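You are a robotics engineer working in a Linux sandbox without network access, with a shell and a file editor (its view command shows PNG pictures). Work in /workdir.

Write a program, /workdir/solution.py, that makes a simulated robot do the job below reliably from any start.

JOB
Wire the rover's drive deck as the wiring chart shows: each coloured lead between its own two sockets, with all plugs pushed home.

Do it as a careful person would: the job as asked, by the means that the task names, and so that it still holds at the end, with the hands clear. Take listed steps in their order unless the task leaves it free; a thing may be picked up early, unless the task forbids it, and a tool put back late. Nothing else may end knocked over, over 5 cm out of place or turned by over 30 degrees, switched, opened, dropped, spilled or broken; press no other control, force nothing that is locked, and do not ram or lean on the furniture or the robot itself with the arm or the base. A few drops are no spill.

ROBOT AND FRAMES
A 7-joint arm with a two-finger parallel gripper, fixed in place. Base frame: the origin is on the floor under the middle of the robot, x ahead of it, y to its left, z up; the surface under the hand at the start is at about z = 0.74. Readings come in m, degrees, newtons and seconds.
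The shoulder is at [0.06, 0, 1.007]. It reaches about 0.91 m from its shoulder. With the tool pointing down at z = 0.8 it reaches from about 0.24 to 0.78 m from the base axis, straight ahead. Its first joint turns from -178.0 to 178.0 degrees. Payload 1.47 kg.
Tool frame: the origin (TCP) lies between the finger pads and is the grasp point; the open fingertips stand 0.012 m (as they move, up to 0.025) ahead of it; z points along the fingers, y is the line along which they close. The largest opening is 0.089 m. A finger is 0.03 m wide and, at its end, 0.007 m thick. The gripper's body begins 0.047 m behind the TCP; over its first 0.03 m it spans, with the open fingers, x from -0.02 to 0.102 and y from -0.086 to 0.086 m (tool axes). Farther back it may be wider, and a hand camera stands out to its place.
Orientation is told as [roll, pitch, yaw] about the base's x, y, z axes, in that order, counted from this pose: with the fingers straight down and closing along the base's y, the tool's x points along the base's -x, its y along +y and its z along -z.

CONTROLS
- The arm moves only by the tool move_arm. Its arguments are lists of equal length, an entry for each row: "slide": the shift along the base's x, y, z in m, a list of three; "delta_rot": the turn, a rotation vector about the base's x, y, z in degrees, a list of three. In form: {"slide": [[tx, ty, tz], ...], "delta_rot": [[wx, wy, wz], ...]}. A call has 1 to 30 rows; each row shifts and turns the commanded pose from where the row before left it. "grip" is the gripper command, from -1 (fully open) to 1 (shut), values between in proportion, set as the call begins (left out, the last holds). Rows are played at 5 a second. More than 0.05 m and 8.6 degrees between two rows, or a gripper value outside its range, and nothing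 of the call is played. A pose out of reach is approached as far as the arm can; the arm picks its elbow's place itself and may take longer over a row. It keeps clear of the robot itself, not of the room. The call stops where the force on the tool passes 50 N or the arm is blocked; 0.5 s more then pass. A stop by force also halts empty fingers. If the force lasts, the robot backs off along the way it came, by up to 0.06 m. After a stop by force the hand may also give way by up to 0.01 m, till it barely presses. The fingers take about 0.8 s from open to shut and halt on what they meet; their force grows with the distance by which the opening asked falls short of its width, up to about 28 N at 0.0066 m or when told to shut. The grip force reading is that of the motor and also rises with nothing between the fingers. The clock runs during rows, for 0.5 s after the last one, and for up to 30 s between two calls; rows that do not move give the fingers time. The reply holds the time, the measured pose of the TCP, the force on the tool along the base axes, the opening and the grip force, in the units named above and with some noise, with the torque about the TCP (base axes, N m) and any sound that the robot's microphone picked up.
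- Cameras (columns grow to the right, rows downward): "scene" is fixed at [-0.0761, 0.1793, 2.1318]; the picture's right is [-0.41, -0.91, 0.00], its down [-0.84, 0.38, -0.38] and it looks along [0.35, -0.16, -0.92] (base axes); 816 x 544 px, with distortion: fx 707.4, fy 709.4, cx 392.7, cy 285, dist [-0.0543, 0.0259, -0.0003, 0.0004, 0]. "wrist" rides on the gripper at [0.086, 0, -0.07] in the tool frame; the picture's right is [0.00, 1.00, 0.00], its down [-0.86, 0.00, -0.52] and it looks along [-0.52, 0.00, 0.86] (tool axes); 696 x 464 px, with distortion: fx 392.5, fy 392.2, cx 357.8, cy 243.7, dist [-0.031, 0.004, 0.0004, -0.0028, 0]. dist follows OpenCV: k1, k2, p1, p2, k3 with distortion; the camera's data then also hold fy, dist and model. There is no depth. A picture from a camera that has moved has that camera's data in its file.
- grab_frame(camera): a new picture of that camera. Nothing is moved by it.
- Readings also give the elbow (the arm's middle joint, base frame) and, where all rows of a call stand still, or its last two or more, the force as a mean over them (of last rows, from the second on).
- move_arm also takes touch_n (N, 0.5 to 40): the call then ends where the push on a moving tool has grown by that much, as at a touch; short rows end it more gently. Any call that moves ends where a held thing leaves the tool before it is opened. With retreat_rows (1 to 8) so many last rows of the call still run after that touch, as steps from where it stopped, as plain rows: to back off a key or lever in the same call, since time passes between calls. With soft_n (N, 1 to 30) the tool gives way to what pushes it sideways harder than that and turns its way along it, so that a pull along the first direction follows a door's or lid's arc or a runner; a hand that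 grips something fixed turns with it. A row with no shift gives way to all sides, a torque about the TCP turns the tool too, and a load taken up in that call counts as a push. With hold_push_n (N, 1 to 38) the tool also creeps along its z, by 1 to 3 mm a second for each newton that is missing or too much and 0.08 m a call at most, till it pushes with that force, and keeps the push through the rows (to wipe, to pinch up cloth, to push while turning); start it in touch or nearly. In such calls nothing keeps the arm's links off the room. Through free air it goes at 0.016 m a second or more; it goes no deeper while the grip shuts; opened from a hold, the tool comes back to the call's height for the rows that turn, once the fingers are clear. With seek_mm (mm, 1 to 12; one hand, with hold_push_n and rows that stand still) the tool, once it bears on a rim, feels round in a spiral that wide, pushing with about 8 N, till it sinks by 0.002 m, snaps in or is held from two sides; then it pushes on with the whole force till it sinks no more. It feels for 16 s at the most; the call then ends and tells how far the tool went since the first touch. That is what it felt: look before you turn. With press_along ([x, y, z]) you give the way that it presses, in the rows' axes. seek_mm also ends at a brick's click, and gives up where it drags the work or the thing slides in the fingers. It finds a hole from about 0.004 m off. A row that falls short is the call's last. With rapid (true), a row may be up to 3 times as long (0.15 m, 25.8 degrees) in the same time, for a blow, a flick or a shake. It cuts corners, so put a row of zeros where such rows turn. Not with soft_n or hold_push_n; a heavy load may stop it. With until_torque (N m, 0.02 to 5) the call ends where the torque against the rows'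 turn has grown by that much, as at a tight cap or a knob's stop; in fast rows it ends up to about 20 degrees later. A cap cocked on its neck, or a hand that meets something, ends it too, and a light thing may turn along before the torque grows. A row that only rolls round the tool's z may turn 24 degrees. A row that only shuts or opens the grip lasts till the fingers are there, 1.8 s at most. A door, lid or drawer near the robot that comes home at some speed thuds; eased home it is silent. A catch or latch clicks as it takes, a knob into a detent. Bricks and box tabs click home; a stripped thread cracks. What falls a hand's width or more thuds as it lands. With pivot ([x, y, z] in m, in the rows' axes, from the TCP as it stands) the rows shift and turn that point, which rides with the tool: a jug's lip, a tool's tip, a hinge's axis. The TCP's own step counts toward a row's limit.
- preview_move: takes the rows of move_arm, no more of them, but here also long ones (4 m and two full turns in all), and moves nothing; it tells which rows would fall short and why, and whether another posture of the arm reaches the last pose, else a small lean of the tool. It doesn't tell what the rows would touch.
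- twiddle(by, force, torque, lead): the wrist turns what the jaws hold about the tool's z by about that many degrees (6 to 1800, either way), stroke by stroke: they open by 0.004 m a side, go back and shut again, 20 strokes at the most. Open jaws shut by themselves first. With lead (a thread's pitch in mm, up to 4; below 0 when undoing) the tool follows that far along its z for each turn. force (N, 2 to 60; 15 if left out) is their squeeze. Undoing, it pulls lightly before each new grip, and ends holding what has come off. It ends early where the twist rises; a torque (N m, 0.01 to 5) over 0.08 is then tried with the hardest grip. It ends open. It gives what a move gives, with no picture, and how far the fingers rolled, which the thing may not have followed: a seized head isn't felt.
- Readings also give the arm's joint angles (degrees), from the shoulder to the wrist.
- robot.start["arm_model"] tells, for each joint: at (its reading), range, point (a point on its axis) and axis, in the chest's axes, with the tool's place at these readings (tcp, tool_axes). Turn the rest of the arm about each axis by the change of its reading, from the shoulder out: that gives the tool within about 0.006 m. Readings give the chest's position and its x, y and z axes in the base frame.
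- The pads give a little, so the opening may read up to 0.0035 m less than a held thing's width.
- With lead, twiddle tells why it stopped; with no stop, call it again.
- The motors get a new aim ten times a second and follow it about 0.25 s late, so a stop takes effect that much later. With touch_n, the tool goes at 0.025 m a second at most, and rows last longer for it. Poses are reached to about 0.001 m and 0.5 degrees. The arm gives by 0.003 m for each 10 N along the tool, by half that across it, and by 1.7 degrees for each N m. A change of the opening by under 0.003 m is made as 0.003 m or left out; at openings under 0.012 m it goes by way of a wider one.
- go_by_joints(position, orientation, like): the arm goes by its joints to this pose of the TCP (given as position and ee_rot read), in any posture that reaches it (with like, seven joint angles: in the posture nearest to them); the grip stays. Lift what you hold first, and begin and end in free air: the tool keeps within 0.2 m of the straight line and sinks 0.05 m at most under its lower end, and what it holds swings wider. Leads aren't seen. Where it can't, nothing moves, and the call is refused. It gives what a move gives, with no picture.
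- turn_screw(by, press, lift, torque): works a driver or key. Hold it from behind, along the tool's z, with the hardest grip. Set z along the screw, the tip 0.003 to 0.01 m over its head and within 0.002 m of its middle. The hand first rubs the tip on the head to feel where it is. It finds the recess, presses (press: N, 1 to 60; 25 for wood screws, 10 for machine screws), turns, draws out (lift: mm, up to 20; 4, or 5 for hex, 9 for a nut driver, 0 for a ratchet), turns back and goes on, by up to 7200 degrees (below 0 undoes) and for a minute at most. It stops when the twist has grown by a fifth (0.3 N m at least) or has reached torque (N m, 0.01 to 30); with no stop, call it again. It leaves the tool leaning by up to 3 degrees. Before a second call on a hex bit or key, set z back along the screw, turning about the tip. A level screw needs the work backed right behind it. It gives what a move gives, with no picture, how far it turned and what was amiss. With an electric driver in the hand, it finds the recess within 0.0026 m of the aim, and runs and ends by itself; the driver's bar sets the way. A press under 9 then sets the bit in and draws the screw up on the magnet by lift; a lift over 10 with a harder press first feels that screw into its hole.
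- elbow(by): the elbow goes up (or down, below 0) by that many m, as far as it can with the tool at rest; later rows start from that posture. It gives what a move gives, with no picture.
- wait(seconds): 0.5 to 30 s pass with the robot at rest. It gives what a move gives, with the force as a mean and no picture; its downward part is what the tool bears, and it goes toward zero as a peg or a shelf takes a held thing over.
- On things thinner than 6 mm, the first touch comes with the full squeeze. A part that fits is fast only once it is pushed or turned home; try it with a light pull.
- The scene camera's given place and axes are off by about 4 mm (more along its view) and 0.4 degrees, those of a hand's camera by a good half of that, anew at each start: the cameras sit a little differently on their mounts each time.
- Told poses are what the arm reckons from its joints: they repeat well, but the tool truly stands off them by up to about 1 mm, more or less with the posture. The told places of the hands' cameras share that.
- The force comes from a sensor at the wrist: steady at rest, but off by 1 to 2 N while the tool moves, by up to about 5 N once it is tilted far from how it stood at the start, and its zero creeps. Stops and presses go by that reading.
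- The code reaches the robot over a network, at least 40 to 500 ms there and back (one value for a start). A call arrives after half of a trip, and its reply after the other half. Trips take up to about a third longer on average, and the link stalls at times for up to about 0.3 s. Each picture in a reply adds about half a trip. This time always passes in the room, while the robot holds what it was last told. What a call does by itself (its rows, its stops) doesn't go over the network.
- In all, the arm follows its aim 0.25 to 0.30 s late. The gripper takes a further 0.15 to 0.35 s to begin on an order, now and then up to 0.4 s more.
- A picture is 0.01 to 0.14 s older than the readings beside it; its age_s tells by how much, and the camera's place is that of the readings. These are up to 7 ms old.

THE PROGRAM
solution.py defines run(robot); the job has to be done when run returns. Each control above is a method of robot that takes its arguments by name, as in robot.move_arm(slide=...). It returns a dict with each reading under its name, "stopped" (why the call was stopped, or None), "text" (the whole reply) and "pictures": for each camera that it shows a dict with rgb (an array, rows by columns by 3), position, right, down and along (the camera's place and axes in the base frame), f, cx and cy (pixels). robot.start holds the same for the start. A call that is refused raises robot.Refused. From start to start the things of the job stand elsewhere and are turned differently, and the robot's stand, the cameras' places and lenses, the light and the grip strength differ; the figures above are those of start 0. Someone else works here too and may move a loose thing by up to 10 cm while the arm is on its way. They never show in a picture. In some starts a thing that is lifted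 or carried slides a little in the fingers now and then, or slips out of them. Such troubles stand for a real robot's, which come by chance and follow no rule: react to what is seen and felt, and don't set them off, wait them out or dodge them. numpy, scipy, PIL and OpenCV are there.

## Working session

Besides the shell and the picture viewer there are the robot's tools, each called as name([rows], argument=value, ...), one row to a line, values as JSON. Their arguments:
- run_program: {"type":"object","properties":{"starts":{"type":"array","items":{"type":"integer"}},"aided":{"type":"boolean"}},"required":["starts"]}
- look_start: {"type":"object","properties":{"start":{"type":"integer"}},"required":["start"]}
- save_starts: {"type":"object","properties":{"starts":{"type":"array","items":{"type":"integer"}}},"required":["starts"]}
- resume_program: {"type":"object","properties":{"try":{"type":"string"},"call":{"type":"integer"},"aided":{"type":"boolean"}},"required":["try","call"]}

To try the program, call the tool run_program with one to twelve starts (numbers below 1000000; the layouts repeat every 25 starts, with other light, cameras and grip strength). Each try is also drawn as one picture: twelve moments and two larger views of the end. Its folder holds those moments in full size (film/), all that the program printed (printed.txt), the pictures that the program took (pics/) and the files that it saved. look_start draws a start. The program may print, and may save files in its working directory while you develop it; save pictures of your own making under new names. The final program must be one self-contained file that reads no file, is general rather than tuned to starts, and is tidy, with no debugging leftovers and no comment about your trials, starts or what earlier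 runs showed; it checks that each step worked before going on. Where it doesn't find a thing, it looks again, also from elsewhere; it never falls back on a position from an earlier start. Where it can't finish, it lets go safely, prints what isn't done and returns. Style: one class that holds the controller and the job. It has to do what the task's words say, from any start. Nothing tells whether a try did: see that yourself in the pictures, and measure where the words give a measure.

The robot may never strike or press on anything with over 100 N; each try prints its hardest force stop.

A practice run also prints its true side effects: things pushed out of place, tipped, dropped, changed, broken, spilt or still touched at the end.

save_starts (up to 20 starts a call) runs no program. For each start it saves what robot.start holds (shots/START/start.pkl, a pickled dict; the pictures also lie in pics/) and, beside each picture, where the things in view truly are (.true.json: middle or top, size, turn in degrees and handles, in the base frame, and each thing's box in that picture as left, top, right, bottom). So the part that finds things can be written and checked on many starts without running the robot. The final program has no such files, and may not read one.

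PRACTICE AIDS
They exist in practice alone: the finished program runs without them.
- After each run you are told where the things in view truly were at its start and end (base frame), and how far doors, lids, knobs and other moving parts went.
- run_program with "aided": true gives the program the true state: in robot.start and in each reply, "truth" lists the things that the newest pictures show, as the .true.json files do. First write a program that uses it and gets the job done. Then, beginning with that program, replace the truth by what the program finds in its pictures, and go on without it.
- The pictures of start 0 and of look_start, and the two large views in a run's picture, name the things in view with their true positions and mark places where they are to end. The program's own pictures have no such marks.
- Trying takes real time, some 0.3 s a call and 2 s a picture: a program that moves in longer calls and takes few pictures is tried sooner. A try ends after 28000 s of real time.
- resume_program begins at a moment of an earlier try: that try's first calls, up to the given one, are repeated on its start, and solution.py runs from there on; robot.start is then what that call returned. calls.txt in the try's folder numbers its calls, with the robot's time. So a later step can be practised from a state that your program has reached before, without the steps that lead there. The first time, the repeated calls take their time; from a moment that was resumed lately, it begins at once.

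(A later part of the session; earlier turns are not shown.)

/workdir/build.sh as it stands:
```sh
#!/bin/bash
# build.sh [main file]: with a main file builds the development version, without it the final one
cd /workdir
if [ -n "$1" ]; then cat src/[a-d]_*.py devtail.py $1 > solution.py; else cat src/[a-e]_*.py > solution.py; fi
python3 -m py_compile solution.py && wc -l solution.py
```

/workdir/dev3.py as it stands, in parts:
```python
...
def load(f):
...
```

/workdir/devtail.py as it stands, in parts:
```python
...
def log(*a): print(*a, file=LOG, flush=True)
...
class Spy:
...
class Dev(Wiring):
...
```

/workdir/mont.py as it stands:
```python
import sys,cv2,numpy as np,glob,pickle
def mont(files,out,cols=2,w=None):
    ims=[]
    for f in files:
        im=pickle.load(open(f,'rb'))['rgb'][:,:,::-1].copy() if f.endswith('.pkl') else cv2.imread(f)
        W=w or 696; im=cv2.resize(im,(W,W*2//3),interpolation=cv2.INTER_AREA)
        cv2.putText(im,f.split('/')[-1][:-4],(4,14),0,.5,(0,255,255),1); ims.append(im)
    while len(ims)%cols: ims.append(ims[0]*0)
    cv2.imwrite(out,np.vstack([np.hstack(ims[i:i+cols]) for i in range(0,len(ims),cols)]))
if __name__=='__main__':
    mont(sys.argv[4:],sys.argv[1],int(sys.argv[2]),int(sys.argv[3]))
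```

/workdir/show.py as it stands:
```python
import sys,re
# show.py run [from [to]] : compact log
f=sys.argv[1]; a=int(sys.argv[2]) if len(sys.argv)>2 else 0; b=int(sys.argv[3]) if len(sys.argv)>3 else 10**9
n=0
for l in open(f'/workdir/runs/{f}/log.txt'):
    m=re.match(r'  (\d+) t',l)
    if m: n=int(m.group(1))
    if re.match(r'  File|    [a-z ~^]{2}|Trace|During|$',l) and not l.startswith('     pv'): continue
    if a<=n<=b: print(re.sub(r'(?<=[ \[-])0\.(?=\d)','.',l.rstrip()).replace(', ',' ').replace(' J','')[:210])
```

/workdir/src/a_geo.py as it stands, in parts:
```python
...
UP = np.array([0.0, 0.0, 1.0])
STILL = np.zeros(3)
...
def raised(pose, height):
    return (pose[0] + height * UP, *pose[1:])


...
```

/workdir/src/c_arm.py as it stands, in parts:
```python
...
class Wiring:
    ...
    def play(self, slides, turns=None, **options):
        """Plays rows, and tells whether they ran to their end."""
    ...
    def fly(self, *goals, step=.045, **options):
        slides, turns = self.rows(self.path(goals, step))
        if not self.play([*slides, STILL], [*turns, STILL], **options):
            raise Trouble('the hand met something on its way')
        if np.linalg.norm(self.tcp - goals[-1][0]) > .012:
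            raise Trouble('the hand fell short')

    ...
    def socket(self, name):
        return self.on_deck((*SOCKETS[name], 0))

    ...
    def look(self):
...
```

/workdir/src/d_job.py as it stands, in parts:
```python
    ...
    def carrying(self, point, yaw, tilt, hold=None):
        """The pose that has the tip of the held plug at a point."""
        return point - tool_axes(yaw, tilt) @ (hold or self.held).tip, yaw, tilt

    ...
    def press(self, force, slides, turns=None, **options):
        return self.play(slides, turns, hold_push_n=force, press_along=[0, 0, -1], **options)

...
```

```bash
cd /workdir && f(){ python3 show.py $1 $2 $3 | grep -E "hold=|true" | sed -E 's/believed.*\| //' | cut -c1-150; echo; }; f 018_start0 474 503; f 018_start0 526 540; python3 mont.py v/a.png 3 600 runs/018_start0/q{122,127,137,151}.png runs/018_start7/q{079,084}.png
```

```text
   pic 133 true [-5.9  .1 24.2] off-vertical 15 at [.377 .017 .841]
  477 t610 mo7 hold=13 [.3719 .0071 .8134] [-117.4 -16.7] F [1.1 8.1 8.2] M [.41 .05 .06] .0158 28.1
   pic 134 true [-5.5 -.6 25. ] off-vertical 14 at [.378 .018 .791]
  479 t612 mo5 hold=13 grip=0.7100 [.3719 .0068 .8129] [-117.3 -16.6] F [-1.0 7.8 13.4] M [.52 .12 .06] .0158 17.3
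  480 t614 mo6 hold=13 [.3687 .0003 .8110] [-117.2 -16.7] F [-.4 9.3 12.8] M [.57 .05 .09] .0158 17.5
   pic 135 true [-7.8  .1 23.2] off-vertical 2 at [.375 .013 .791]
  482 t615 mo5 hold=10 grip=1.0000 soft=1 [.3685 .0016 .8109] [-117.6 -15.7] F [-.7 .3 11.1] M [.26 .13 .07] .0158 28.0
  483 t617 mo6 hold=12 soft=1 [.3684 .0017 .8108] [-117.8 -15.7] F [-.2 -.7 12.8] M [.21 .1 .04] .0158 28.1
   pic 136 true [-7.8  .1 23.8] off-vertical 0 at [.375 .014 .79]
  485 t619 mo6 hold=24 soft=1 [.3683 .0013 .8091] [-117.7 -16.1] F [.5 .0 22.1] M [.27 .05 .04] .0158 28.0
   pic 137 true [-8.2  .2 23.3] off-vertical 1 at [.375 .014 .789]
  487 t620 mo3 hold=14 [.3667 -.0012 .8081] [-118.0 -20.7] F [6.5 1.2 11.2] M [.16 -.05 .02] .0158 27.7
  488 t622 mo6 hold=24 soft=1 [.3668 -.0015 .8079] [-117.8 -21.2] F [-1.8 -.2 27.0] M [.24 .02 .06] .0158 27.6
   pic 138 true [-7.4  .1 23.2] off-vertical 5 at [.374 .012 .789]
  490 t624 mo6 hold=14 [.3700 .0049 .8103] [-118.0 -10.5] F [1.1 -5.5 14.6] M [-.04 .0 -.02] .0158 27.9
  491 t626 mo6 hold=24 soft=1 [.3702 .0033 .8095] [-117.7 -12.0] F [-1.7 -.7 24.8] M [.28 .0 .01] .0158 27.6
   pic 139 true [-8.3  0.  23.7] off-vertical 4 at [.376 .015 .788]
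  493 t628 mo8 hold=14 [.3661 -.0041 .8060] [-117.1 -26.9] F [11.4 9.6 12.6] M [.09 -.08 -.05] .0158 27.8
  494 t630 mo6 hold=24 soft=1 [.3663 -.0042 .8059] [-116.9 -27.1] F [-1.0 .7 25.0] M [.23 -.08 -.03] .0158 28.1
   pic 140 true [-8.3  .3 23.2] off-vertical 7 at [.374 .012 .789]
  496 t633 mo11 hold=14 [.3710 .0063 .8099] [-118.3 -7.2] F [-2.1 -17.3 13.9] M [-.06 -.11 -.06] .0158 28.3
  497 t635 mo6 hold=24 soft=1 [.3717 .0050 .8098] [-117.2 -8.3] F [-1.2 .5 24.4] M [.32 .0 .01] .0158 27.7
   pic 141 true [-7.7 -0.  22.2] off-vertical 6 at [.376 .015 .789]
  499 t637 mo6 hold=14 [.3685 -.0011 .8076] [-116.5 -18.4] F [5.1 6.0 16.0] M [.33 -.24 -.09] .0158 28.1
  500 t639 mo6 hold=31 soft=1 [.3687 -.0010 .8076] [-116.6 -18.3] F [.5 .2 30.6] M [.28 -.13 -.03] .0158 28.1
   pic 142 true [-7.9 -.4 22.2] off-vertical 5 at [.375 .012 .789]
  502 t640 mo4 hold=2 soft=1 [.3694 -.0003 .8083] [-116.8 -16.7] F [1.1 -.9 8.0] M [.04 .03 .0] .0158 28.2

   pic 147 true [-6.1 -.2 23.8] off-vertical 14 at [.375 .017 .84]
  529 t686 mo7 hold=13 [.3720 .0069 .8134] [-117.4 -16.7] F [.2 6.8 10.6] M [.46 .11 .06] .0158 28.0
   pic 148 true [-5.9 -.3 24.1] off-vertical 14 at [.378 .018 .792]
  531 t688 mo5 hold=13 grip=0.7100 [.3718 .0068 .8123] [-117.6 -16.8] F [-2.2 4.6 13.2] M [.44 .15 .07] .0158 17.4
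  532 t690 mo7 hold=13 [.3685 .0003 .8100] [-117.4 -17.2] F [-.3 9.5 13.7] M [.61 .07 .1] .0158 17.2
   pic 149 true [-7.7  0.  23.3] off-vertical 1 at [.375 .013 .79]
  534 t692 mo5 hold=10 grip=1.0000 soft=1 [.3682 .0012 .8101] [-117.8 -15.9] F [1.0 .8 9.8] M [.32 -.03 .04] .0158 27.9
  535 t693 mo6 hold=12 soft=1 [.3682 .0012 .8100] [-117.8 -15.9] F [.1 .1 12.6] M [.33 .02 .05] .0158 27.7
   pic 150 true [-8.5  .2 23.2] off-vertical 0 at [.375 .014 .79]
  537 t695 mo6 hold=24 soft=1 [.3678 .0012 .8076] [-118.0 -16.1] F [-.5 -1.1 22.5] M [.33 -.03 .03] .0158 28.2  heard: snap
   pic 151 true [-8.7  0.  22.9] off-vertical 0 at [.375 .014 .788]
  539 t697 mo4 hold=2 soft=1 [.3682 .0019 .8087] [-118.2 -15.3] F [1.1 -1.2 6.0] M [.13 .04 .01] .0158 27.8
```

View /workdir/v/a.png

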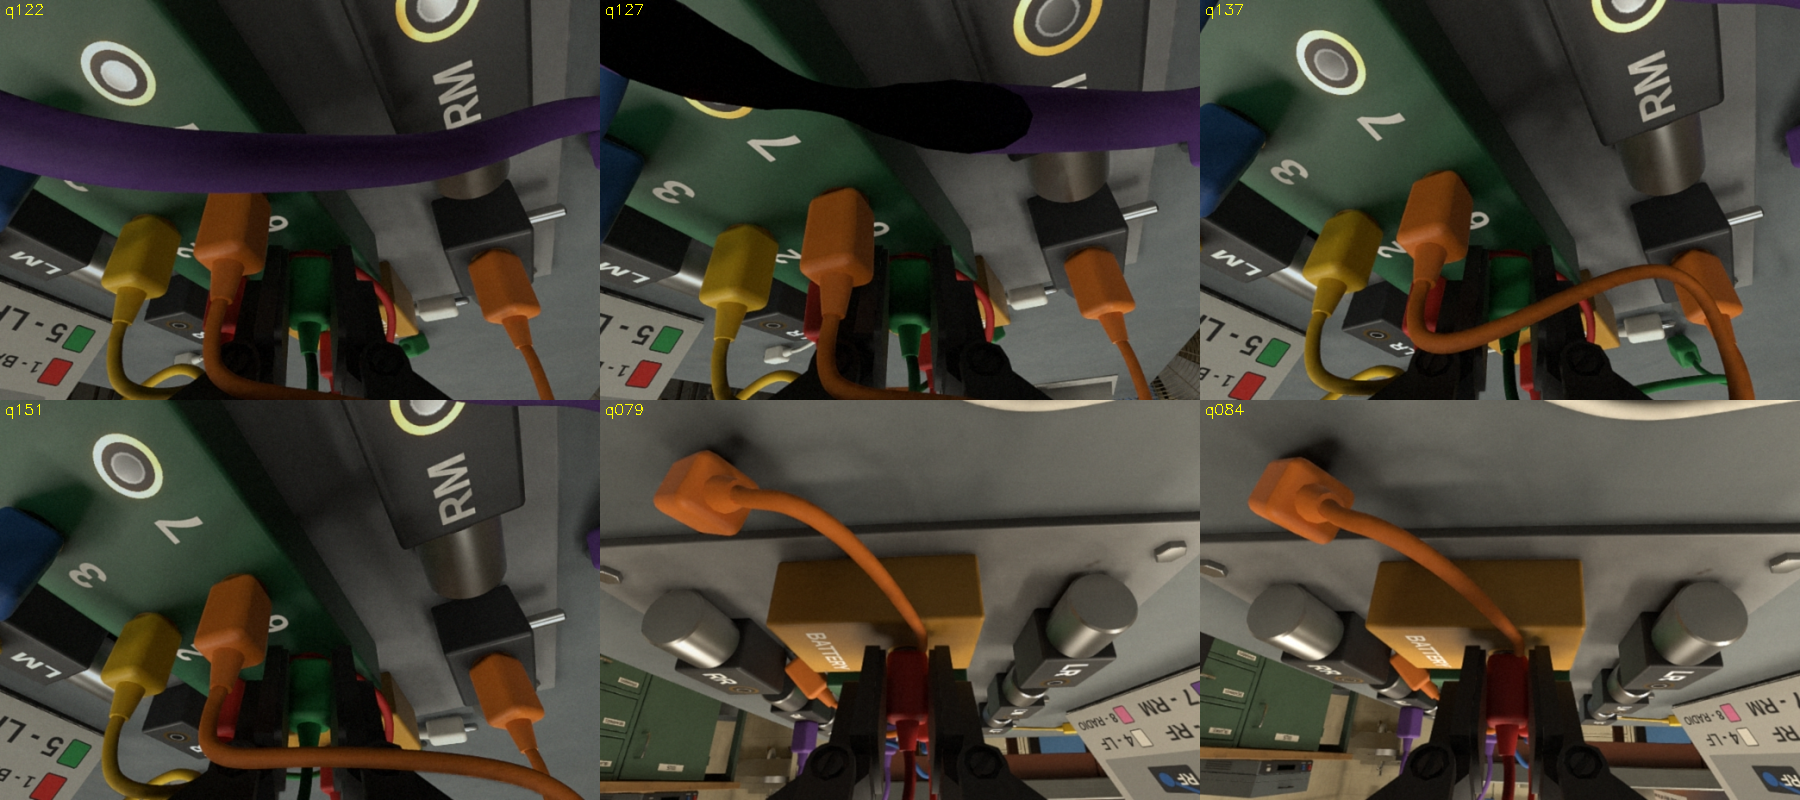

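```bash
cd /workdir && python3 show.py 018_start0 296 302; python3 show.py 018_start2 303 308; python3 show.py 018_start2 387 392; python3 show.py 018_start2 552 578 | cut -c1-170 | uniq | head -14;  python3 show.py 018_start5 162 205 | cut -c1-170| uniq | head -12; python3 show.py 018_start7 375 418 | cut -c1-170| uniq | head -12; grep -h "stopped in\|out of reach appr" runs/018_start0/log.txt | cut -c100-400
```

```text
  296 t361 mo1 grip=1.0000 [.5993 -.4618 .7661] [5.6 60.3] F [.3 .0 .1] M [-.01 .04 -.07] .0158 28.0
  297 t362 mo2  [.5989 -.4625 .8063] [5.1 60.1] F [.2 -.1 -.7] M [.03 -.02 -.04] .0158 28.0
   pic 84 believed [-6.1  0.  25.9] a30 off-vertical 90
   held moved [-1.9  1.1  .9] free angle 25 marks 4.9 .89
 lay_way -> 130
bring_first [7 130] call 298
  299 t365 mo9  [.5229 -.4683 1.1196] [5.1 12.8] F [.7 -.4 -.8] M [.04 .08 -.01] .0158 27.8  out of reach approached as far as the arm can: row 8 (row 8: the arm is stretched; short by .021 m and 3.0 degrees)
bring_first !! the hand fell short
wire_end !! the hand fell short
 lay_way -> 130
  300 t371 mo22  [.2494 .0662 .7965] [129.9 30.0] F [.2 -.4 -.4] M [.05 .06 .0] .0158 27.9 [29 -20 -34 168 15 50 -143]
  301 t372 mo1 grip=0.4200 [.2494 .0661 .7965] [129.9 30.0] F [.4 -.1 -.2] M [.01 .09 .02] .0259 .0
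  302 t374 mo5  [.2489 .0658 .9726] [130.1 29.9] F [.7 -.1 -.5] M [.04 .16 .03] .0259 .0
wire_end [purple] call 302
take [purple] call 302
  306 t365 mo28  [.5690 -.2822 1.1649] [115.9 .3000] F [.7 .4 -.3] M [-.05 .13 .02] .016 27.9 [-23 43 -28 22 22 118 -150] out of reach approached as far as the arm can: row 15 (row 15: the arm is stretched; sho
bring_first !! the hand fell short
wire_end !! the hand fell short
 lay_way -> -45
  307 t372 mo27  [.5544 -.2650 .7945] [-44.9 30.2] F [.3 .5 -.3] M [-.08 .03 -.04] .0163 28.0 [3 27 -27 132 13 -4 13]
  308 t374 mo1 grip=0.4200 [.5535 -.2645 .7937] [-44.8 30.2] F [.2 .3 -.3] M [-.05 .01 -.02] .0259 .2
  387 t464 mo1 grip=1.0000 [.3869 -.5310 .7670] [-154.0 60.2] F [1.1 -.4 .0] M [.04 .1 -.1] .016 28.1
  388 t465 mo2  [.3869 -.5318 .8067] [-154.0 60.2] F [1.4 -.4 -.5] M [.04 .13 -.13] .016 28.0
   pic 104 believed [-6.4  0.  26.4] a30 off-vertical 90
   held moved [-1.  -.1 -.4] free angle 25 marks 4.7 .50
 lay_way -> 130
bring_first [7 130] call 389
  390 t467 mo9  [.4411 -.5039 1.0583] [-154.0 22.0] F [.9 .3 -.4] M [-.04 .13 .0] .016 28.2  out of reach approached as far as the arm can: row 7 (row 7: the arm is stretched; short by .041 m and 6.0 degrees)
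bring_first !! the hand fell short
wire_end !! the hand fell short
 lay_way -> 130
  391 t474 mo30  [.3444 -.1444 .9736] [82.6 3.5] F [.7 .8 .1] M [-.1 .11 .02] .0163 28.3 [-23 -29 -5 143 1 67 -111]
  392 t477 mo12  [.2502 .0171 .7939] [129.7 30.0] F [1.3 .1 .3] M [-.06 .13 .11] .0163 27.9
  552 t677 mo1 grip=1.0000 [.3170 .1420 .7676] [167.7 55.9] F [1.4 .5 .2] M [-.01 .09 .12] .016 27.7
  553 t678 mo2  [.3170 .1406 .8076] [168.2 55.7] F [1.1 .5 -.2] M [.0 .09 .1] .016 27.5
   pic 150 believed [-5.7  0.  26. ] a34 off-vertical 90 | true [-6.4 -.1 25.4] off-vertical 90 at [.3 .144 .788]
   held moved [.1 .5 .1] free angle 26 marks 5.6 .85
 lay_way -> -35
bring_first [4 -35] call 554
  555 t681 mo9  [.3953 .1250 1.1406] [168.3 10.1] F [.7 .5 -.2] M [-.04 .12 .03] .016 28.2
 entries -> [[-101.4 -34.0] [63.6 -20.0] [93.6 -20.0]]
     pv would fall short: row 6 (row 6: the arm is stretched; short by .032 m and 18.0 degrees; another posture of the arm reaches the last pose)
     pv would fall short: row 3 (row 3: the arm is stretched; short by .041 m and 9.0 degrees; another posture of the arm reaches the last pose)
     pv would fall short: row 2 3 (row 2: the arm is stretched; short by .048 m and 8.0 degrees; another posture of the arm reaches the last pose)
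     pv would fall short: row 3 4 (row 3: the arm is stretched; short by .044 m and 9.0 degrees; another posture of the arm reaches the last pose)
     pv would fall short: row 3 (row 3: the arm is stretched; short by .044 m and 9.0 degrees; another posture of the arm reaches the last pose)
     pv would fall short: row 4 (row 4: the arm is stretched; short by .028 m and 9.0 degrees; another posture of the arm reaches the last pose)
  162 t114 mo1 grip=1.0000 [.5887 -.3449 .7663] [1.2000 59.9] F [-1.0 1.0 2.1] M [-.05 -.14 -.13] .016 28.1
  163 t115 mo2  [.5884 -.3438 .8049] [1.1000 59.8] F [-.7 1.2 -.8] M [-.1 -.11 -.15] .016 28.0
   pic 23 believed [-6.6  0.  26.6] a30 off-vertical 90 | true [-7.1 -.5 23.4] off-vertical 90 at [.605 -.343 .787]
   held moved [-2.3 -1.   1.1] free angle 22 marks 5.1 .89
 lay_way -> 45
bring_first [2 45] call 164
  165 t118 mo9  [.5087 -.3460 1.1399] [.9000 9.8] F [.0 .0 -.7] M [.0 .0 -.01] .016 27.5
 entries -> [[-132.7 -24.0] [-117.7 -24.0] [-147.7 -24.0]]
     pv would fall short: row 4 5 6 (row 4: the arm is stretched; short by .112 m and 28.0 degrees; another posture of the arm reaches the last pose)
     pv would fall short: row 3 4 5 (row 3: the arm is stretched; short by .11 m and 26.0 degrees; another posture of the arm reaches the last pose)
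     pv would fall short: row 3 4 (row 3: the arm is stretched; short by .11 m and 26.0 degrees; another posture of the arm reaches the last pose)
     pv would fall short: row 4 5 6 (row 4: the arm is stretched; short by .112 m and 28.0 degrees; another posture of the arm reaches the last pose)
  375 t545 mo1 grip=1.0000 [.6512 -.2877 .7659] [-7.0 60.3] F [-.7 -.7 3.3] M [.15 .34 .08] .0161 27.7
  376 t546 mo2  [.6504 -.2894 .8067] [-6.7 60.0] F [-.8 -.9 2.8] M [.15 .3 .09] .0161 28.4
   pic 94 believed [-6.1  0.  25.8] a30 off-vertical 90 | true [-6.9 -.6 25.5] off-vertical 90 at [.669 -.291 .788]
   held moved [-1.4 -.4 -.3] free angle 21 marks 4.9 .85
 lay_way -> 60
bring_first [5 60] call 377
  378 t550 mo9  [.5711 -.2803 1.1397] [-6.8 10.0] F [.6 -.2 .7] M [.04 .09 -.01] .0161 27.8
 entries -> [[-103.3 -28.0] [-88.3 -28.0] [151.7 -28.0]]
     pv would fall short: row 3 4 5 (row 3: the arm is stretched; short by .063 m and 15.0 degrees; another posture of the arm reaches the last pose)
     pv would fall short: row 3 4 (row 3: the arm is stretched; short by .063 m and 15.0 degrees; another posture of the arm reaches the last pose)
     pv would fall short: row 3 4 (row 3: the arm is stretched; short by .059 m and 11.0 degrees; another posture of the arm reaches the last pose)
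     pv would fall short: row 3 (row 3: the arm is stretched; short by .059 m and 11.0 degrees; another posture of the arm reaches the last pose)
.03, -0.01] 0.0158 27.8 J  stopped in row 3: the arm was blocked (arm near the robot's body); the commanded pose is now the measured one
.06, 0.01] 0.0158 28.5 J  stopped in row 1: the arm was blocked (arm near the robot's body); the commanded pose is now the measured one
0] 0.0158 27.9 J  out of reach, approached as far as the arm can: row 1 (row 1: the arm would meet the robot's body; short by 0.0 m and 0.0 degrees) stopped in row 1: the arm was blocked (arm near the robot's body); th
.06, -0.01] 0.0158 27.6 J  stopped in row 2: the arm was blocked (arm near the robot's body); the commanded pose is now the measured one
 0.01] 0.0158 27.5 J  stopped in row 1: the arm was blocked (arm near the robot's body); the commanded pose is now the measured one
```

```bash
cd /workdir && python3 - <<'E'
import pickle,glob,numpy as np,json
np.set_printoptions(precision=4,suppress=True,linewidth=200)
s=pickle.load(open('shots/0/start.pkl','rb'))
print(s.keys()); print(s['arm_model']); print(s['text'])
for k in range(25):
    try: s=pickle.load(open(f'shots/{k}/start.pkl','rb'))
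    except: continue
    print(k,s['chest position'],s['joint angles'])
E
```

```text
dict_keys(['stopped', 'text', 't', 'position', 'ee_rot', 'force', 'moment', 'opening', 'grip_force', 'joint angles', 'elbow', 'chest position', 'chest axes', 'pictures', 'arm_model'])
{'at': [64.2, -33.69, -32.98, 137.2, -18.48, 72.87, -138.59], 'range': [[-175.0, 175.0], [-116.0, 118.0], [-175.0, 175.0], [-3.0, 181.0], [-175.0, 175.0], [-95.0, 178.0], [-175.0, 175.0]], 'point': [[0.06, 0.0, 0.0], [0.06, 0.0, 0.0], [-0.0108, -0.1463, 0.2438], [0.0309, -0.1258, 0.2682], [0.3088, 0.0868, 0.2377], [0.3088, 0.0868, 0.2377], [0.3658, 0.137, 0.1407]], 'axis': [[0.0, 0.0, 1.0], [-0.9003, 0.4353, 0.0], [-0.2415, -0.4994, 0.832], [-0.5581, 0.7729, 0.302], [0.7166, 0.6324, -0.2943], [-0.6619, 0.7496, -0.001], [0.0009, -0.0006, -1.0]], 'slides': [False, False, False, False, False, False, False], 'tcp': [0.366, 0.1369, -0.0091], 'tool_axes': [[-1.0, -0.0007, -0.0009], [-0.0007, 1.0, -0.0006], [0.0009, -0.0006, -1.0]]}
t: 0.0
position: [0.3661, 0.1369, 0.9978]
ee_rot: [0.0, -0.1, 0.0]
force: [0.0, 0.0, 0.0]
moment: [0.0, 0.0, 0.0]
opening: 0.0889
grip_force: 0.0
joint angles: [64.2, -33.7, -33.0, 137.2, -18.5, 72.9, -138.6]
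elbow: [0.0309, -0.126, 1.275]
chest position: [0.0, 0.0002, 1.0071]
chest axes: [[1.0, 0.0, 0.0], [0.0, 1.0, 0.0], [0.0, 0.0, 1.0]]
0 [0.0, 0.0002, 1.0071] [64.2, -33.7, -33.0, 137.2, -18.5, 72.9, -138.6]
1 [-0.0001, -0.0001, 1.007] [92.1, -43.7, -62.3, 120.7, -37.9, 84.6, -137.7]
2 [-0.0001, 0.0, 1.0069] [94.3, -40.4, -60.3, 117.7, -34.4, 86.0, -136.1]
3 [0.0, -0.0001, 1.007] [-58.3, 1.9, 19.6, 108.2, -0.7, 70.0, 141.5]
4 [-0.0, 0.0, 1.0069] [-99.5, -43.7, 60.7, 116.4, 37.1, 89.0, 131.9]
5 [0.0001, 0.0, 1.0071] [73.8, -48.1, -43.7, 120.7, -31.2, 97.0, -142.9]
6 [-0.0001, -0.0, 1.0069] [90.4, -47.6, -62.3, 120.0, -40.9, 87.6, -139.6]
7 [0.0, 0.0, 1.0069] [-31.2, -4.0, 0.9, 104.7, 0.1, 79.3, 149.8]
8 [-0.0, 0.0001, 1.007] [92.3, -44.9, -60.9, 117.6, -38.1, 88.5, -138.4]
9 [-0.0001, 0.0001, 1.007] [42.2, -9.3, -11.4, 107.0, -1.9, 82.1, -148.8]
10 [0.0001, 0.0, 1.007] [43.7, -4.0, 1.2, 116.0, 0.1, 68.0, -135.2]
11 [-0.0, -0.0001, 1.0068] [84.0, -39.5, -60.4, 116.6, -33.6, 86.3, -147.2]
12 [-0.0, -0.0, 1.007] [92.1, -34.9, -74.7, 109.5, -33.8, 82.5, -154.4]
13 [0.0002, -0.0, 1.007] [45.1, 2.2, 1.4, 99.4, -0.1, 78.4, -133.4]
14 [-0.0002, -0.0001, 1.0069] [65.9, -37.0, -35.6, 128.1, -20.7, 83.9, -141.5]
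15 [0.0, -0.0001, 1.0072] [-44.0, -14.0, 13.1, 114.7, 3.2, 78.8, 148.2]
16 [0.0, 0.0001, 1.0071] [29.0, 1.8, 6.9, 110.1, -0.2, 68.2, -144.0]
17 [0.0001, 0.0001, 1.0072] [-34.2, -9.4, -6.2, 109.5, -1.0, 79.8, 139.9]
18 [-0.0, 0.0, 1.007] [81.7, -40.0, -59.9, 110.5, -33.8, 91.9, -152.4]
19 [-0.0001, -0.0001, 1.0068] [45.2, 2.3, 1.4, 99.8, -0.1, 78.0, -133.4]
20 [-0.0, 0.0, 1.007] [-35.5, -12.5, -2.2, 110.7, -0.5, 81.7, 142.4]
21 [-0.0, 0.0002, 1.0071] [41.7, -5.9, -0.2, 104.7, 0.0, 81.2, -138.6]
22 [0.0001, -0.0001, 1.007] [67.7, -18.6, -34.2, 124.5, -10.8, 71.3, -141.3]
23 [-0.0, -0.0, 1.007] [91.0, -40.6, -59.2, 114.8, -34.0, 89.1, -140.2]
24 [0.0001, 0.0001, 1.007] [44.8, 2.2, 1.5, 99.3, 0.0, 78.5, -133.7]
```

```bash
cd /workdir && python3 show.py 018_start5 18 147 | grep -v "pv would" | cut -c1-190; python3 show.py 018_start5 311 316 | cut -c1-190;  python3 mont.py v/a.png 3 600 runs/018_start5/q{010,011,012,043,074}.png runs/018_start2/q057.png
```

```text
  18 t32 go0  [.5361 .2711 1.1692] [90.1 18.1] F [.0 .0 -.1] M [-.01 .01 -.01] .0887 .1 [7 11 18 74 13 88 -65]
   pic 9
deck [.496  .0009 .7718] -.04476141972862402 [-.7367 -.204   3.704  -.4667  .2947 -.2032] [ .7342  .0141  .7393 -1.3673] ['orange' 'yellow' 'pink' 'blue' 'purple' 'red' 'green' 'white'] {'or
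wire_end [orange] call 19
take [orange] call 19
  20 t36 go0  [.5356 -.2696 1.1688] [-90.1 18.1] F [.0 -.2 -.5] M [.02 .02 .01] .0887 .0 [-8 11 -16 75 -14 88 66]
   pic 10
 find_plugs -> [[[.7226 -.4592 .8390 365.7 134.7 -12.8] [.5822 -.4653 .8191 178.7 16.6 -15.2]] shot]
  61 t46 mo16 grip=0.4200 [.5517 -.4646 .9022] [178.7 5.4] F [.1 -.1 -.2] M [.02 .03 .0] .0256 .0 [-31 56 -26 46 17 85 132]
   pic 11
   refit [.5281 -.4805 .8626 16.3 26.5 5.8] 3.8s
  65 t56 mo29 grip=0.4200 [.5236 -.4819 .9567] [16.4 33.3] F [-.1 .3 -.2] M [-.04 -.01 -.04] .0256 .1 [-71 33 21 83 24 56 -82]
   pic 12
take !! the plug is not where it was
wire_end !! the plug is not where it was
wire_end [orange] call 66
take [orange] call 66
  67 t58 mo2  [.5243 -.4822 .9917] [16.3 33.3] F [-.3 .6 -.4] M [-.05 -.05 -.05] .0256 .0
  68 t61 go0  [.5362 -.2688 1.1684] [-89.7 18.0] F [.2 -.2 -.5] M [.02 .04 .0] .0256 .1 [-11 10 -13 75 -14 87 66]
   pic 13
 find_plugs -> [[[.7454 -.4753 .7837 197.0 30.9 -9.3] [.5851 -.4746 .7873 180.9 21.5 -11.2]] shot]
  109 t69 mo16 grip=0.4200 [.5466 -.4755 .8667] [-179.2 .5000] F [.1 -.1 -.5] M [.01 .02 .0] .0256 .1 [-32 52 -23 59 19 73 127]
   pic 14
   refit [.5964 -.4865 .8097 188.9 62.0 5.9] 5.4s
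  112 t76 mo3 grip=0.4200 [.5447 -.4946 .8898] [-171.3 -1.9] F [.0 -.2 -.6] M [.03 .01 -.01] .0256 .1
   pic 15
   refit [.6810 -.4945 .7826 6.6 104.5 1.1395] 3.3s
take !! the plug is out of reach
wire_end !! the plug is out of reach
wire_end [orange] call 117
take [orange] call 117
  118 t81 mo4  [.5443 -.4936 .9842] [-171.2 -2.0] F [.0 .1 -.4] M [.0 .02 -.01] .0256 .0  out of reach approached as far as the arm can: row 3 (row 3: the arm is stretched; short by .008 m a
  119 t83 go0  [.5357 -.2684 1.1682] [-89.6 18.0] F [.0 -.3 -.6] M [.02 .01 .0] .0256 .1 [-12 10 -12 75 -14 87 66]
   pic 16
 find_plugs -> [[[.5853 -.4798 .7697 177.8 20.2 -17.1] [.4797 -.4669 .8106 1.7 12.0 13.5]] shot]
  133 t89 mo15 grip=0.4200 [.4687 -.5885 .9732] [1.2000 41.9] F [-.5 .5 -.5] M [-.06 -.09 -.06] .0256 .0 [-61 38 -7 73 50 61 -89]
   pic 17
take !! the plug is not where it was
wire_end !! the plug is not where it was
wire_end [orange] call 134
take [orange] call 134
  135 t93 go0  [.5360 -.2686 1.1691] [-89.8 18.1] F [.1 -.1 -.7] M [-.01 .01 -.01] .0256 .2 [-9 11 -16 75 -14 88 65]
   pic 18
 find_plugs -> [[[.5388 -.4630 .8253 352.1 4.8 12.5] [.5223 -.4556 .8504 189.6 3.8 -14.7]] shot]
  147 t99 mo14 grip=0.4200 [.5054 -.5805 .9850] [-8.0 42.0] F [-.4 .6 -.8] M [-.07 -.11 -.04] .0256 .0 [-58 35 -3 77 47 49 -78]
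   pic 19
take !! the plug is not where it was
wire_end !! the plug is not where it was
wire_end [yellow] call 148
take [yellow] call 148
  311 t216 mo5  [.4974 -.0005 .9680] [-131.8 -45.2] F [-.9 1.4 -.3] M [-.15 -.07 -.18] .0259 .0
wire_end [yellow] call 311
take [yellow] call 311
  312 t219 go0  [.5360 .2709 1.1686] [90.1 18.1] F [-.1 .4 -.4] M [-.06 .02 -.02] .0259 .2 [8 11 17 74 13 88 -65]
   pic 42
 find_plugs -> [[[.5225 -.0370 .7548 192.5 32.5 -14.3]] shot]
  315 t227 mo30 grip=0.4200 [.5450 -.1028 .9767] [-136.3 24.1] F [-.1 .0 -.5] M [-.02 .03 .0] .0259 .0 [-20 18 19 92 -23 88 140]
  316 t229 mo6 grip=0.4200 [.5456 -.1552 .9187] [-167.4 25.0] F [-.3 -.2 -.1] M [.02 -.02 -.01] .0259 .1
   pic 43
   refit [.5897 .0763 .7513 -6.0 15.6 -42.3] 1.9s
take !! the plug is out of reach
wire_end !! the plug is out of reach
wire_end [pink] call 317
take [pink] call 317
```

View /workdir/v/a.png

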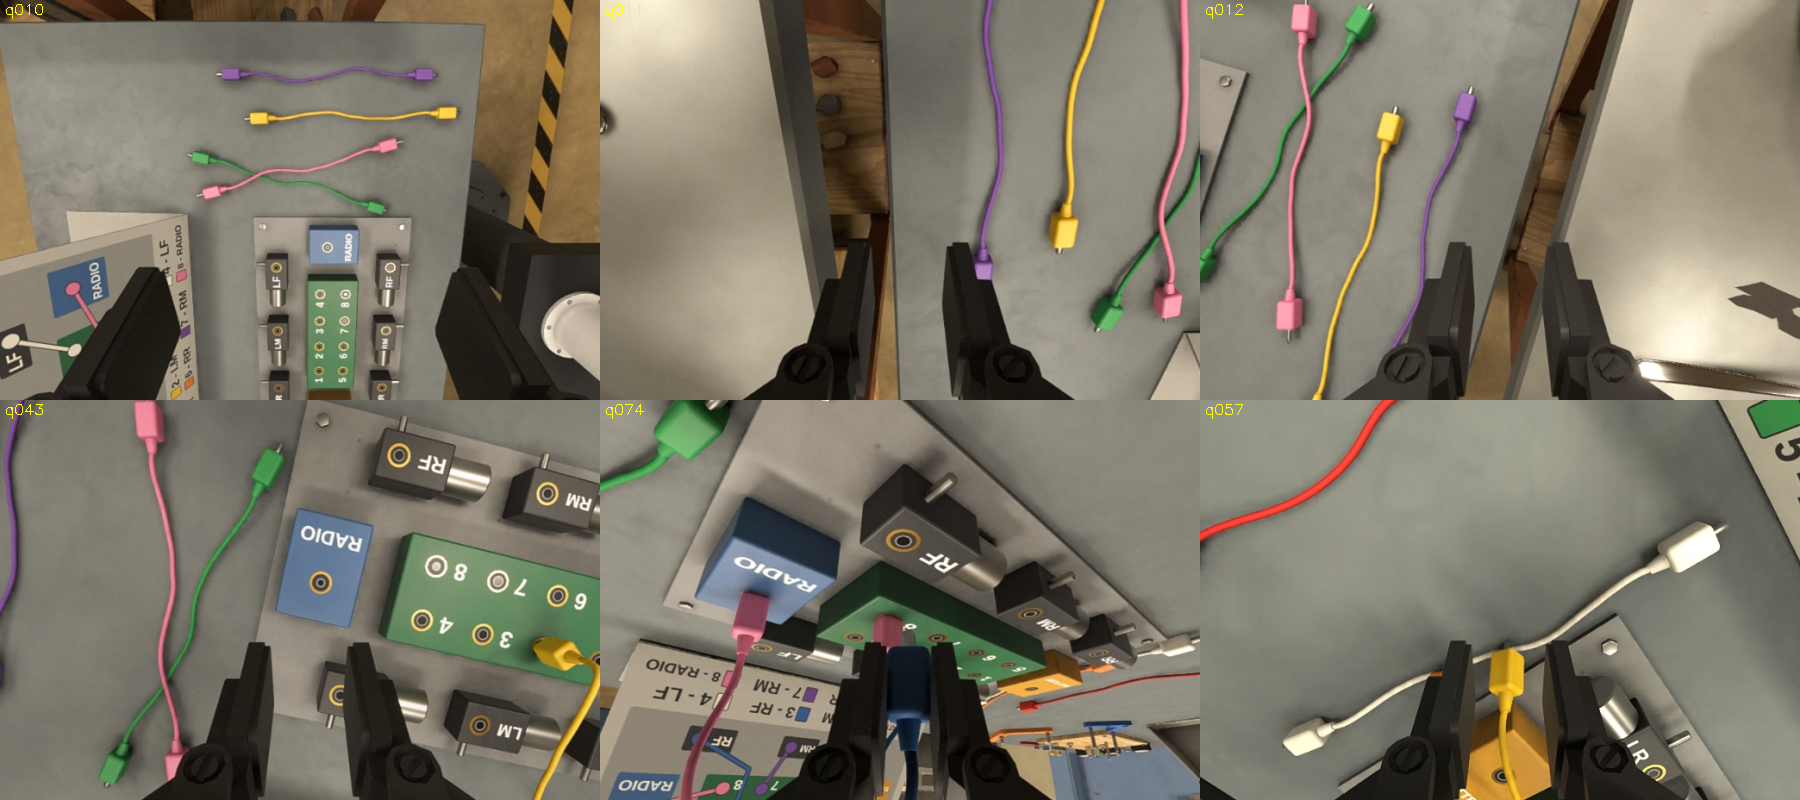

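```bash
cd /workdir && python3 show.py 018_start0 102 118 | cut -c1-150; cat > m2.py <<'E'
def restore(robot, f):
    w = Dev(Spy(robot)); q = pickle.load(open('/workdir/runs/' + f, 'rb'))
    w.mount, w.white, w.deck, w.skew, w.chart, w.seated = [q[k] for k in ('mount', 'white', 'deck', 'skew', 'chart', 'seated')]; w.found_deck = True
    w.held = SimpleNamespace(**q['held']) if q['held'] else None
    w.plan = {'red': ('1', 'BATTERY'), 'orange': ('6', 'RR'), 'yellow': ('2', 'LM'), 'green': ('5', 'LR'), 'blue': ('3', 'RF'), 'purple': ('7', 'RM'), 'pink': ('8', 'RADIO'), 'white': ('4', 'LF')}
    return w
def run(robot):
    w = restore(robot, '018_start0/q035.pkl')
    _, yaw, tilt = w.pose
    mouth = w.socket('2'); log(mouth)
    for off in [(0, 0), (.002, 0), (0, -.003), (-.003, .002), (.003, .003), (0, .0055), (-.007, 0)]:
        log('offset', off)
        landing = w.carrying(mouth + (*off, .003), yaw, tilt)
        w.fly(raised(landing, .008), landing, step=.02)
        w.press(9, [STILL] * 3, seek_mm=7)
        log(w.state['text'].replace('\n', '|')[-330:])
        w.look()
        log('tip', (w.tcp + w.axes @ w.held.tip - mouth) * 1000)
        w.press(2, [STILL] * 4, soft_n=1)
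        w.fly(raised(w.pose, .015))
    landing = w.carrying(mouth + (.002, .002, .003), yaw, tilt)
    w.fly(raised(landing, .008), landing, step=.02)
    try: w.press(30, [STILL] * 3, seek_mm=7, soft_n=1)
    except robot.Refused as e:
        log('refused', e); w.press(30, [STILL] * 3, seek_mm=7)
    log(w.state['text'].replace('\n', '|')[-330:]); w.look()
    w.press(2, [STILL] * 4, soft_n=1)
    for i in range(14):
        w.play([UP * .001, STILL, STILL])
    w.look()
E
./build.sh m2.py
```

```text
  104 t134 mo5  [.5550 -.3972 .7661] [-.1000 59.9] F [-.4 .4 .1] M [.0 -.1 -.1] .0259 .0
  105 t135 mo1 grip=1.0000 [.5548 -.3972 .7661] [-.1000 59.9] F [-.6 .3 -.1] M [-.02 -.08 -.08] .0158 28.1
  106 t136 mo2  [.5542 -.3967 .8060] [-.2000 60.1] F [-.5 .2 -.4] M [.0 -.06 -.09] .0158 27.9
   pic 33 believed [-5.9  0.  26.1] a30 off-vertical 90 | true [-6.2  .3 25.3] off-vertical 90 at [.573 -.397 .788]
   held moved [-1.   .6 -.4] free angle 22 marks 5.2 .90
 lay_way -> 80
bring_first [2 80] call 107
  108 t139 mo9  [.4740 -.3967 1.1404] [-.1000 10.0] F [-.2 .4 -.5] M [-.05 -.04 -.02] .0158 27.7
 entries -> [[-95.5 -29.0] [-80.5 -29.0] [-65.5 -29.0]]
  110 t146 mo30  [.4207 -.0162 .8642] [-97.6 7.9] F [-.5 .7 -.2] M [-.09 -.07 .0] .0158 28.2 [-53 -19 54 147 10 45 90]
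  111 t147 mo6  [.4151 -.0522 .8585] [-95.6 -29.0] F [-.2 .1 -.3] M [.0 -.01 -.02] .0158 28.1
plug_in [2] call 111
   pic 34 believed [-6.5  .6 25.4] a29 off-vertical 1 | true [-5.7  0.  25.4] off-vertical 2 at [.417 -.035 .839]
   held moved [2.2 .8 2.2] free angle 23 marks 5.1 .41
  113 t149 mo4  [.4137 -.0508 .8213] [-95.7 -29.2] F [-.2 -.1 -.3] M [.01 -.01 -.02] .0158 28.4
  114 t151 mo6 hold=12 soft=1 [.4135 -.0504 .8123] [-95.3 -29.9] F [.6 1.1 6.1] M [.19 -.06 -.04] .0158 28.0
   pic 35 believed [-4.3  1.4 27.6] a29 off-vertical 1 | true [-5.5 -0.  25.4] off-vertical 1 at [.415 -.033 .793]
  116 t153 mo6 hold=24 soft=1 [.4137 -.0506 .8052] [-94.9 -30.7] F [-2.8 2.8 24.3] M [.4 -.11 .03] .0158 28.4  heard: snap
   pic 36 believed [-4.3  1.4 27.6] a29 off-vertical 2 | true [-5.4  .1 25.5] off-vertical 0 at [.415 -.033 .786]
 push_home -> True
  118 t155 mo4 hold=2 soft=1 [.4134 -.0498 .8057] [-95.5 -29.7] F [.2 -1.4 4.2] M [.17 -.15 -.07] .0158 28.2
1127 solution.py
```

```bash
cd /workdir && sed -i "s/q035.pkl')/q034.pkl'); w.held.tip[1] = 0; w.held.tip[0] += .0007/" m2.py && ./build.sh m2.py
```

```text
1127 solution.py
```

resume_program(try="018_start0", call=111, aided=true)

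```text
start 0: the program ran to its end; ended at 284 s after 54 calls; force stops 0; side effects: drive yellow lead b is still touched; picture: runs/019_start0/film.png
truly, at the start (base frame, m): red lead middle [0.419, 0.299, 0.744]; red plug middle [0.283, 0.282, 0.748], turned -83.0 degrees; red plug middle [0.555, 0.316, 0.748], turned -83.0 degrees; yellow lead middle [0.437, -0.398, 0.744]; yellow plug middle [0.573, -0.396, 0.748], turned -89.0 degrees; blue lead middle [0.362, 0.364, 0.744]; blue plug middle [0.225, 0.362, 0.748], turned -89.0 degrees; blue plug middle [0.499, 0.366, 0.748], turned -89.0 degrees; white lead middle [0.481, 0.17, 0.744]; white plug middle [0.346, 0.154, 0.748], turned -84.0 degrees; white plug middle [0.617, 0.186, 0.748], turned -83.0 degrees; green lead middle [0.375, -0.265, 0.744]; green plug middle [0.512, -0.266, 0.748], turned -87.0 degrees; orange lead middle [0.407, 0.23, 0.744]; orange plug middle [0.271, 0.216, 0.748], turned -84.0 degrees; orange plug middle [0.543, 0.245, 0.748], turned -84.0 degrees
truly, at the end (base frame, m): red lead middle [0.42, 0.282, 0.744]; red plug middle [0.284, 0.282, 0.748], turned -92.0 degrees; red plug middle [0.553, 0.313, 0.748], turned -65.0 degrees; yellow lead middle [0.427, 0.058, 0.807]; yellow plug middle [0.447, 0.18, 0.752], turned 169.0 degrees; yellow plug middle [0.416, -0.033, 0.8], turned 175.0 degrees; blue lead middle [0.362, 0.366, 0.744]; blue plug middle [0.225, 0.362, 0.748], turned -89.0 degrees; blue plug middle [0.499, 0.367, 0.748], turned -91.0 degrees; white lead middle [0.482, 0.166, 0.744]; white plug middle [0.345, 0.154, 0.748], turned -89.0 degrees; white plug middle [0.617, 0.186, 0.748], turned -83.0 degrees; orange lead middle [0.348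, 0.022, 0.856]; orange plug middle [0.307, 0.048, 0.786], turned -140.0 degrees; orange plug middle [0.376, -0.033, 0.787], turned 179.0 degrees; purple lead middle [0.481, -0.469, 0.744]
```

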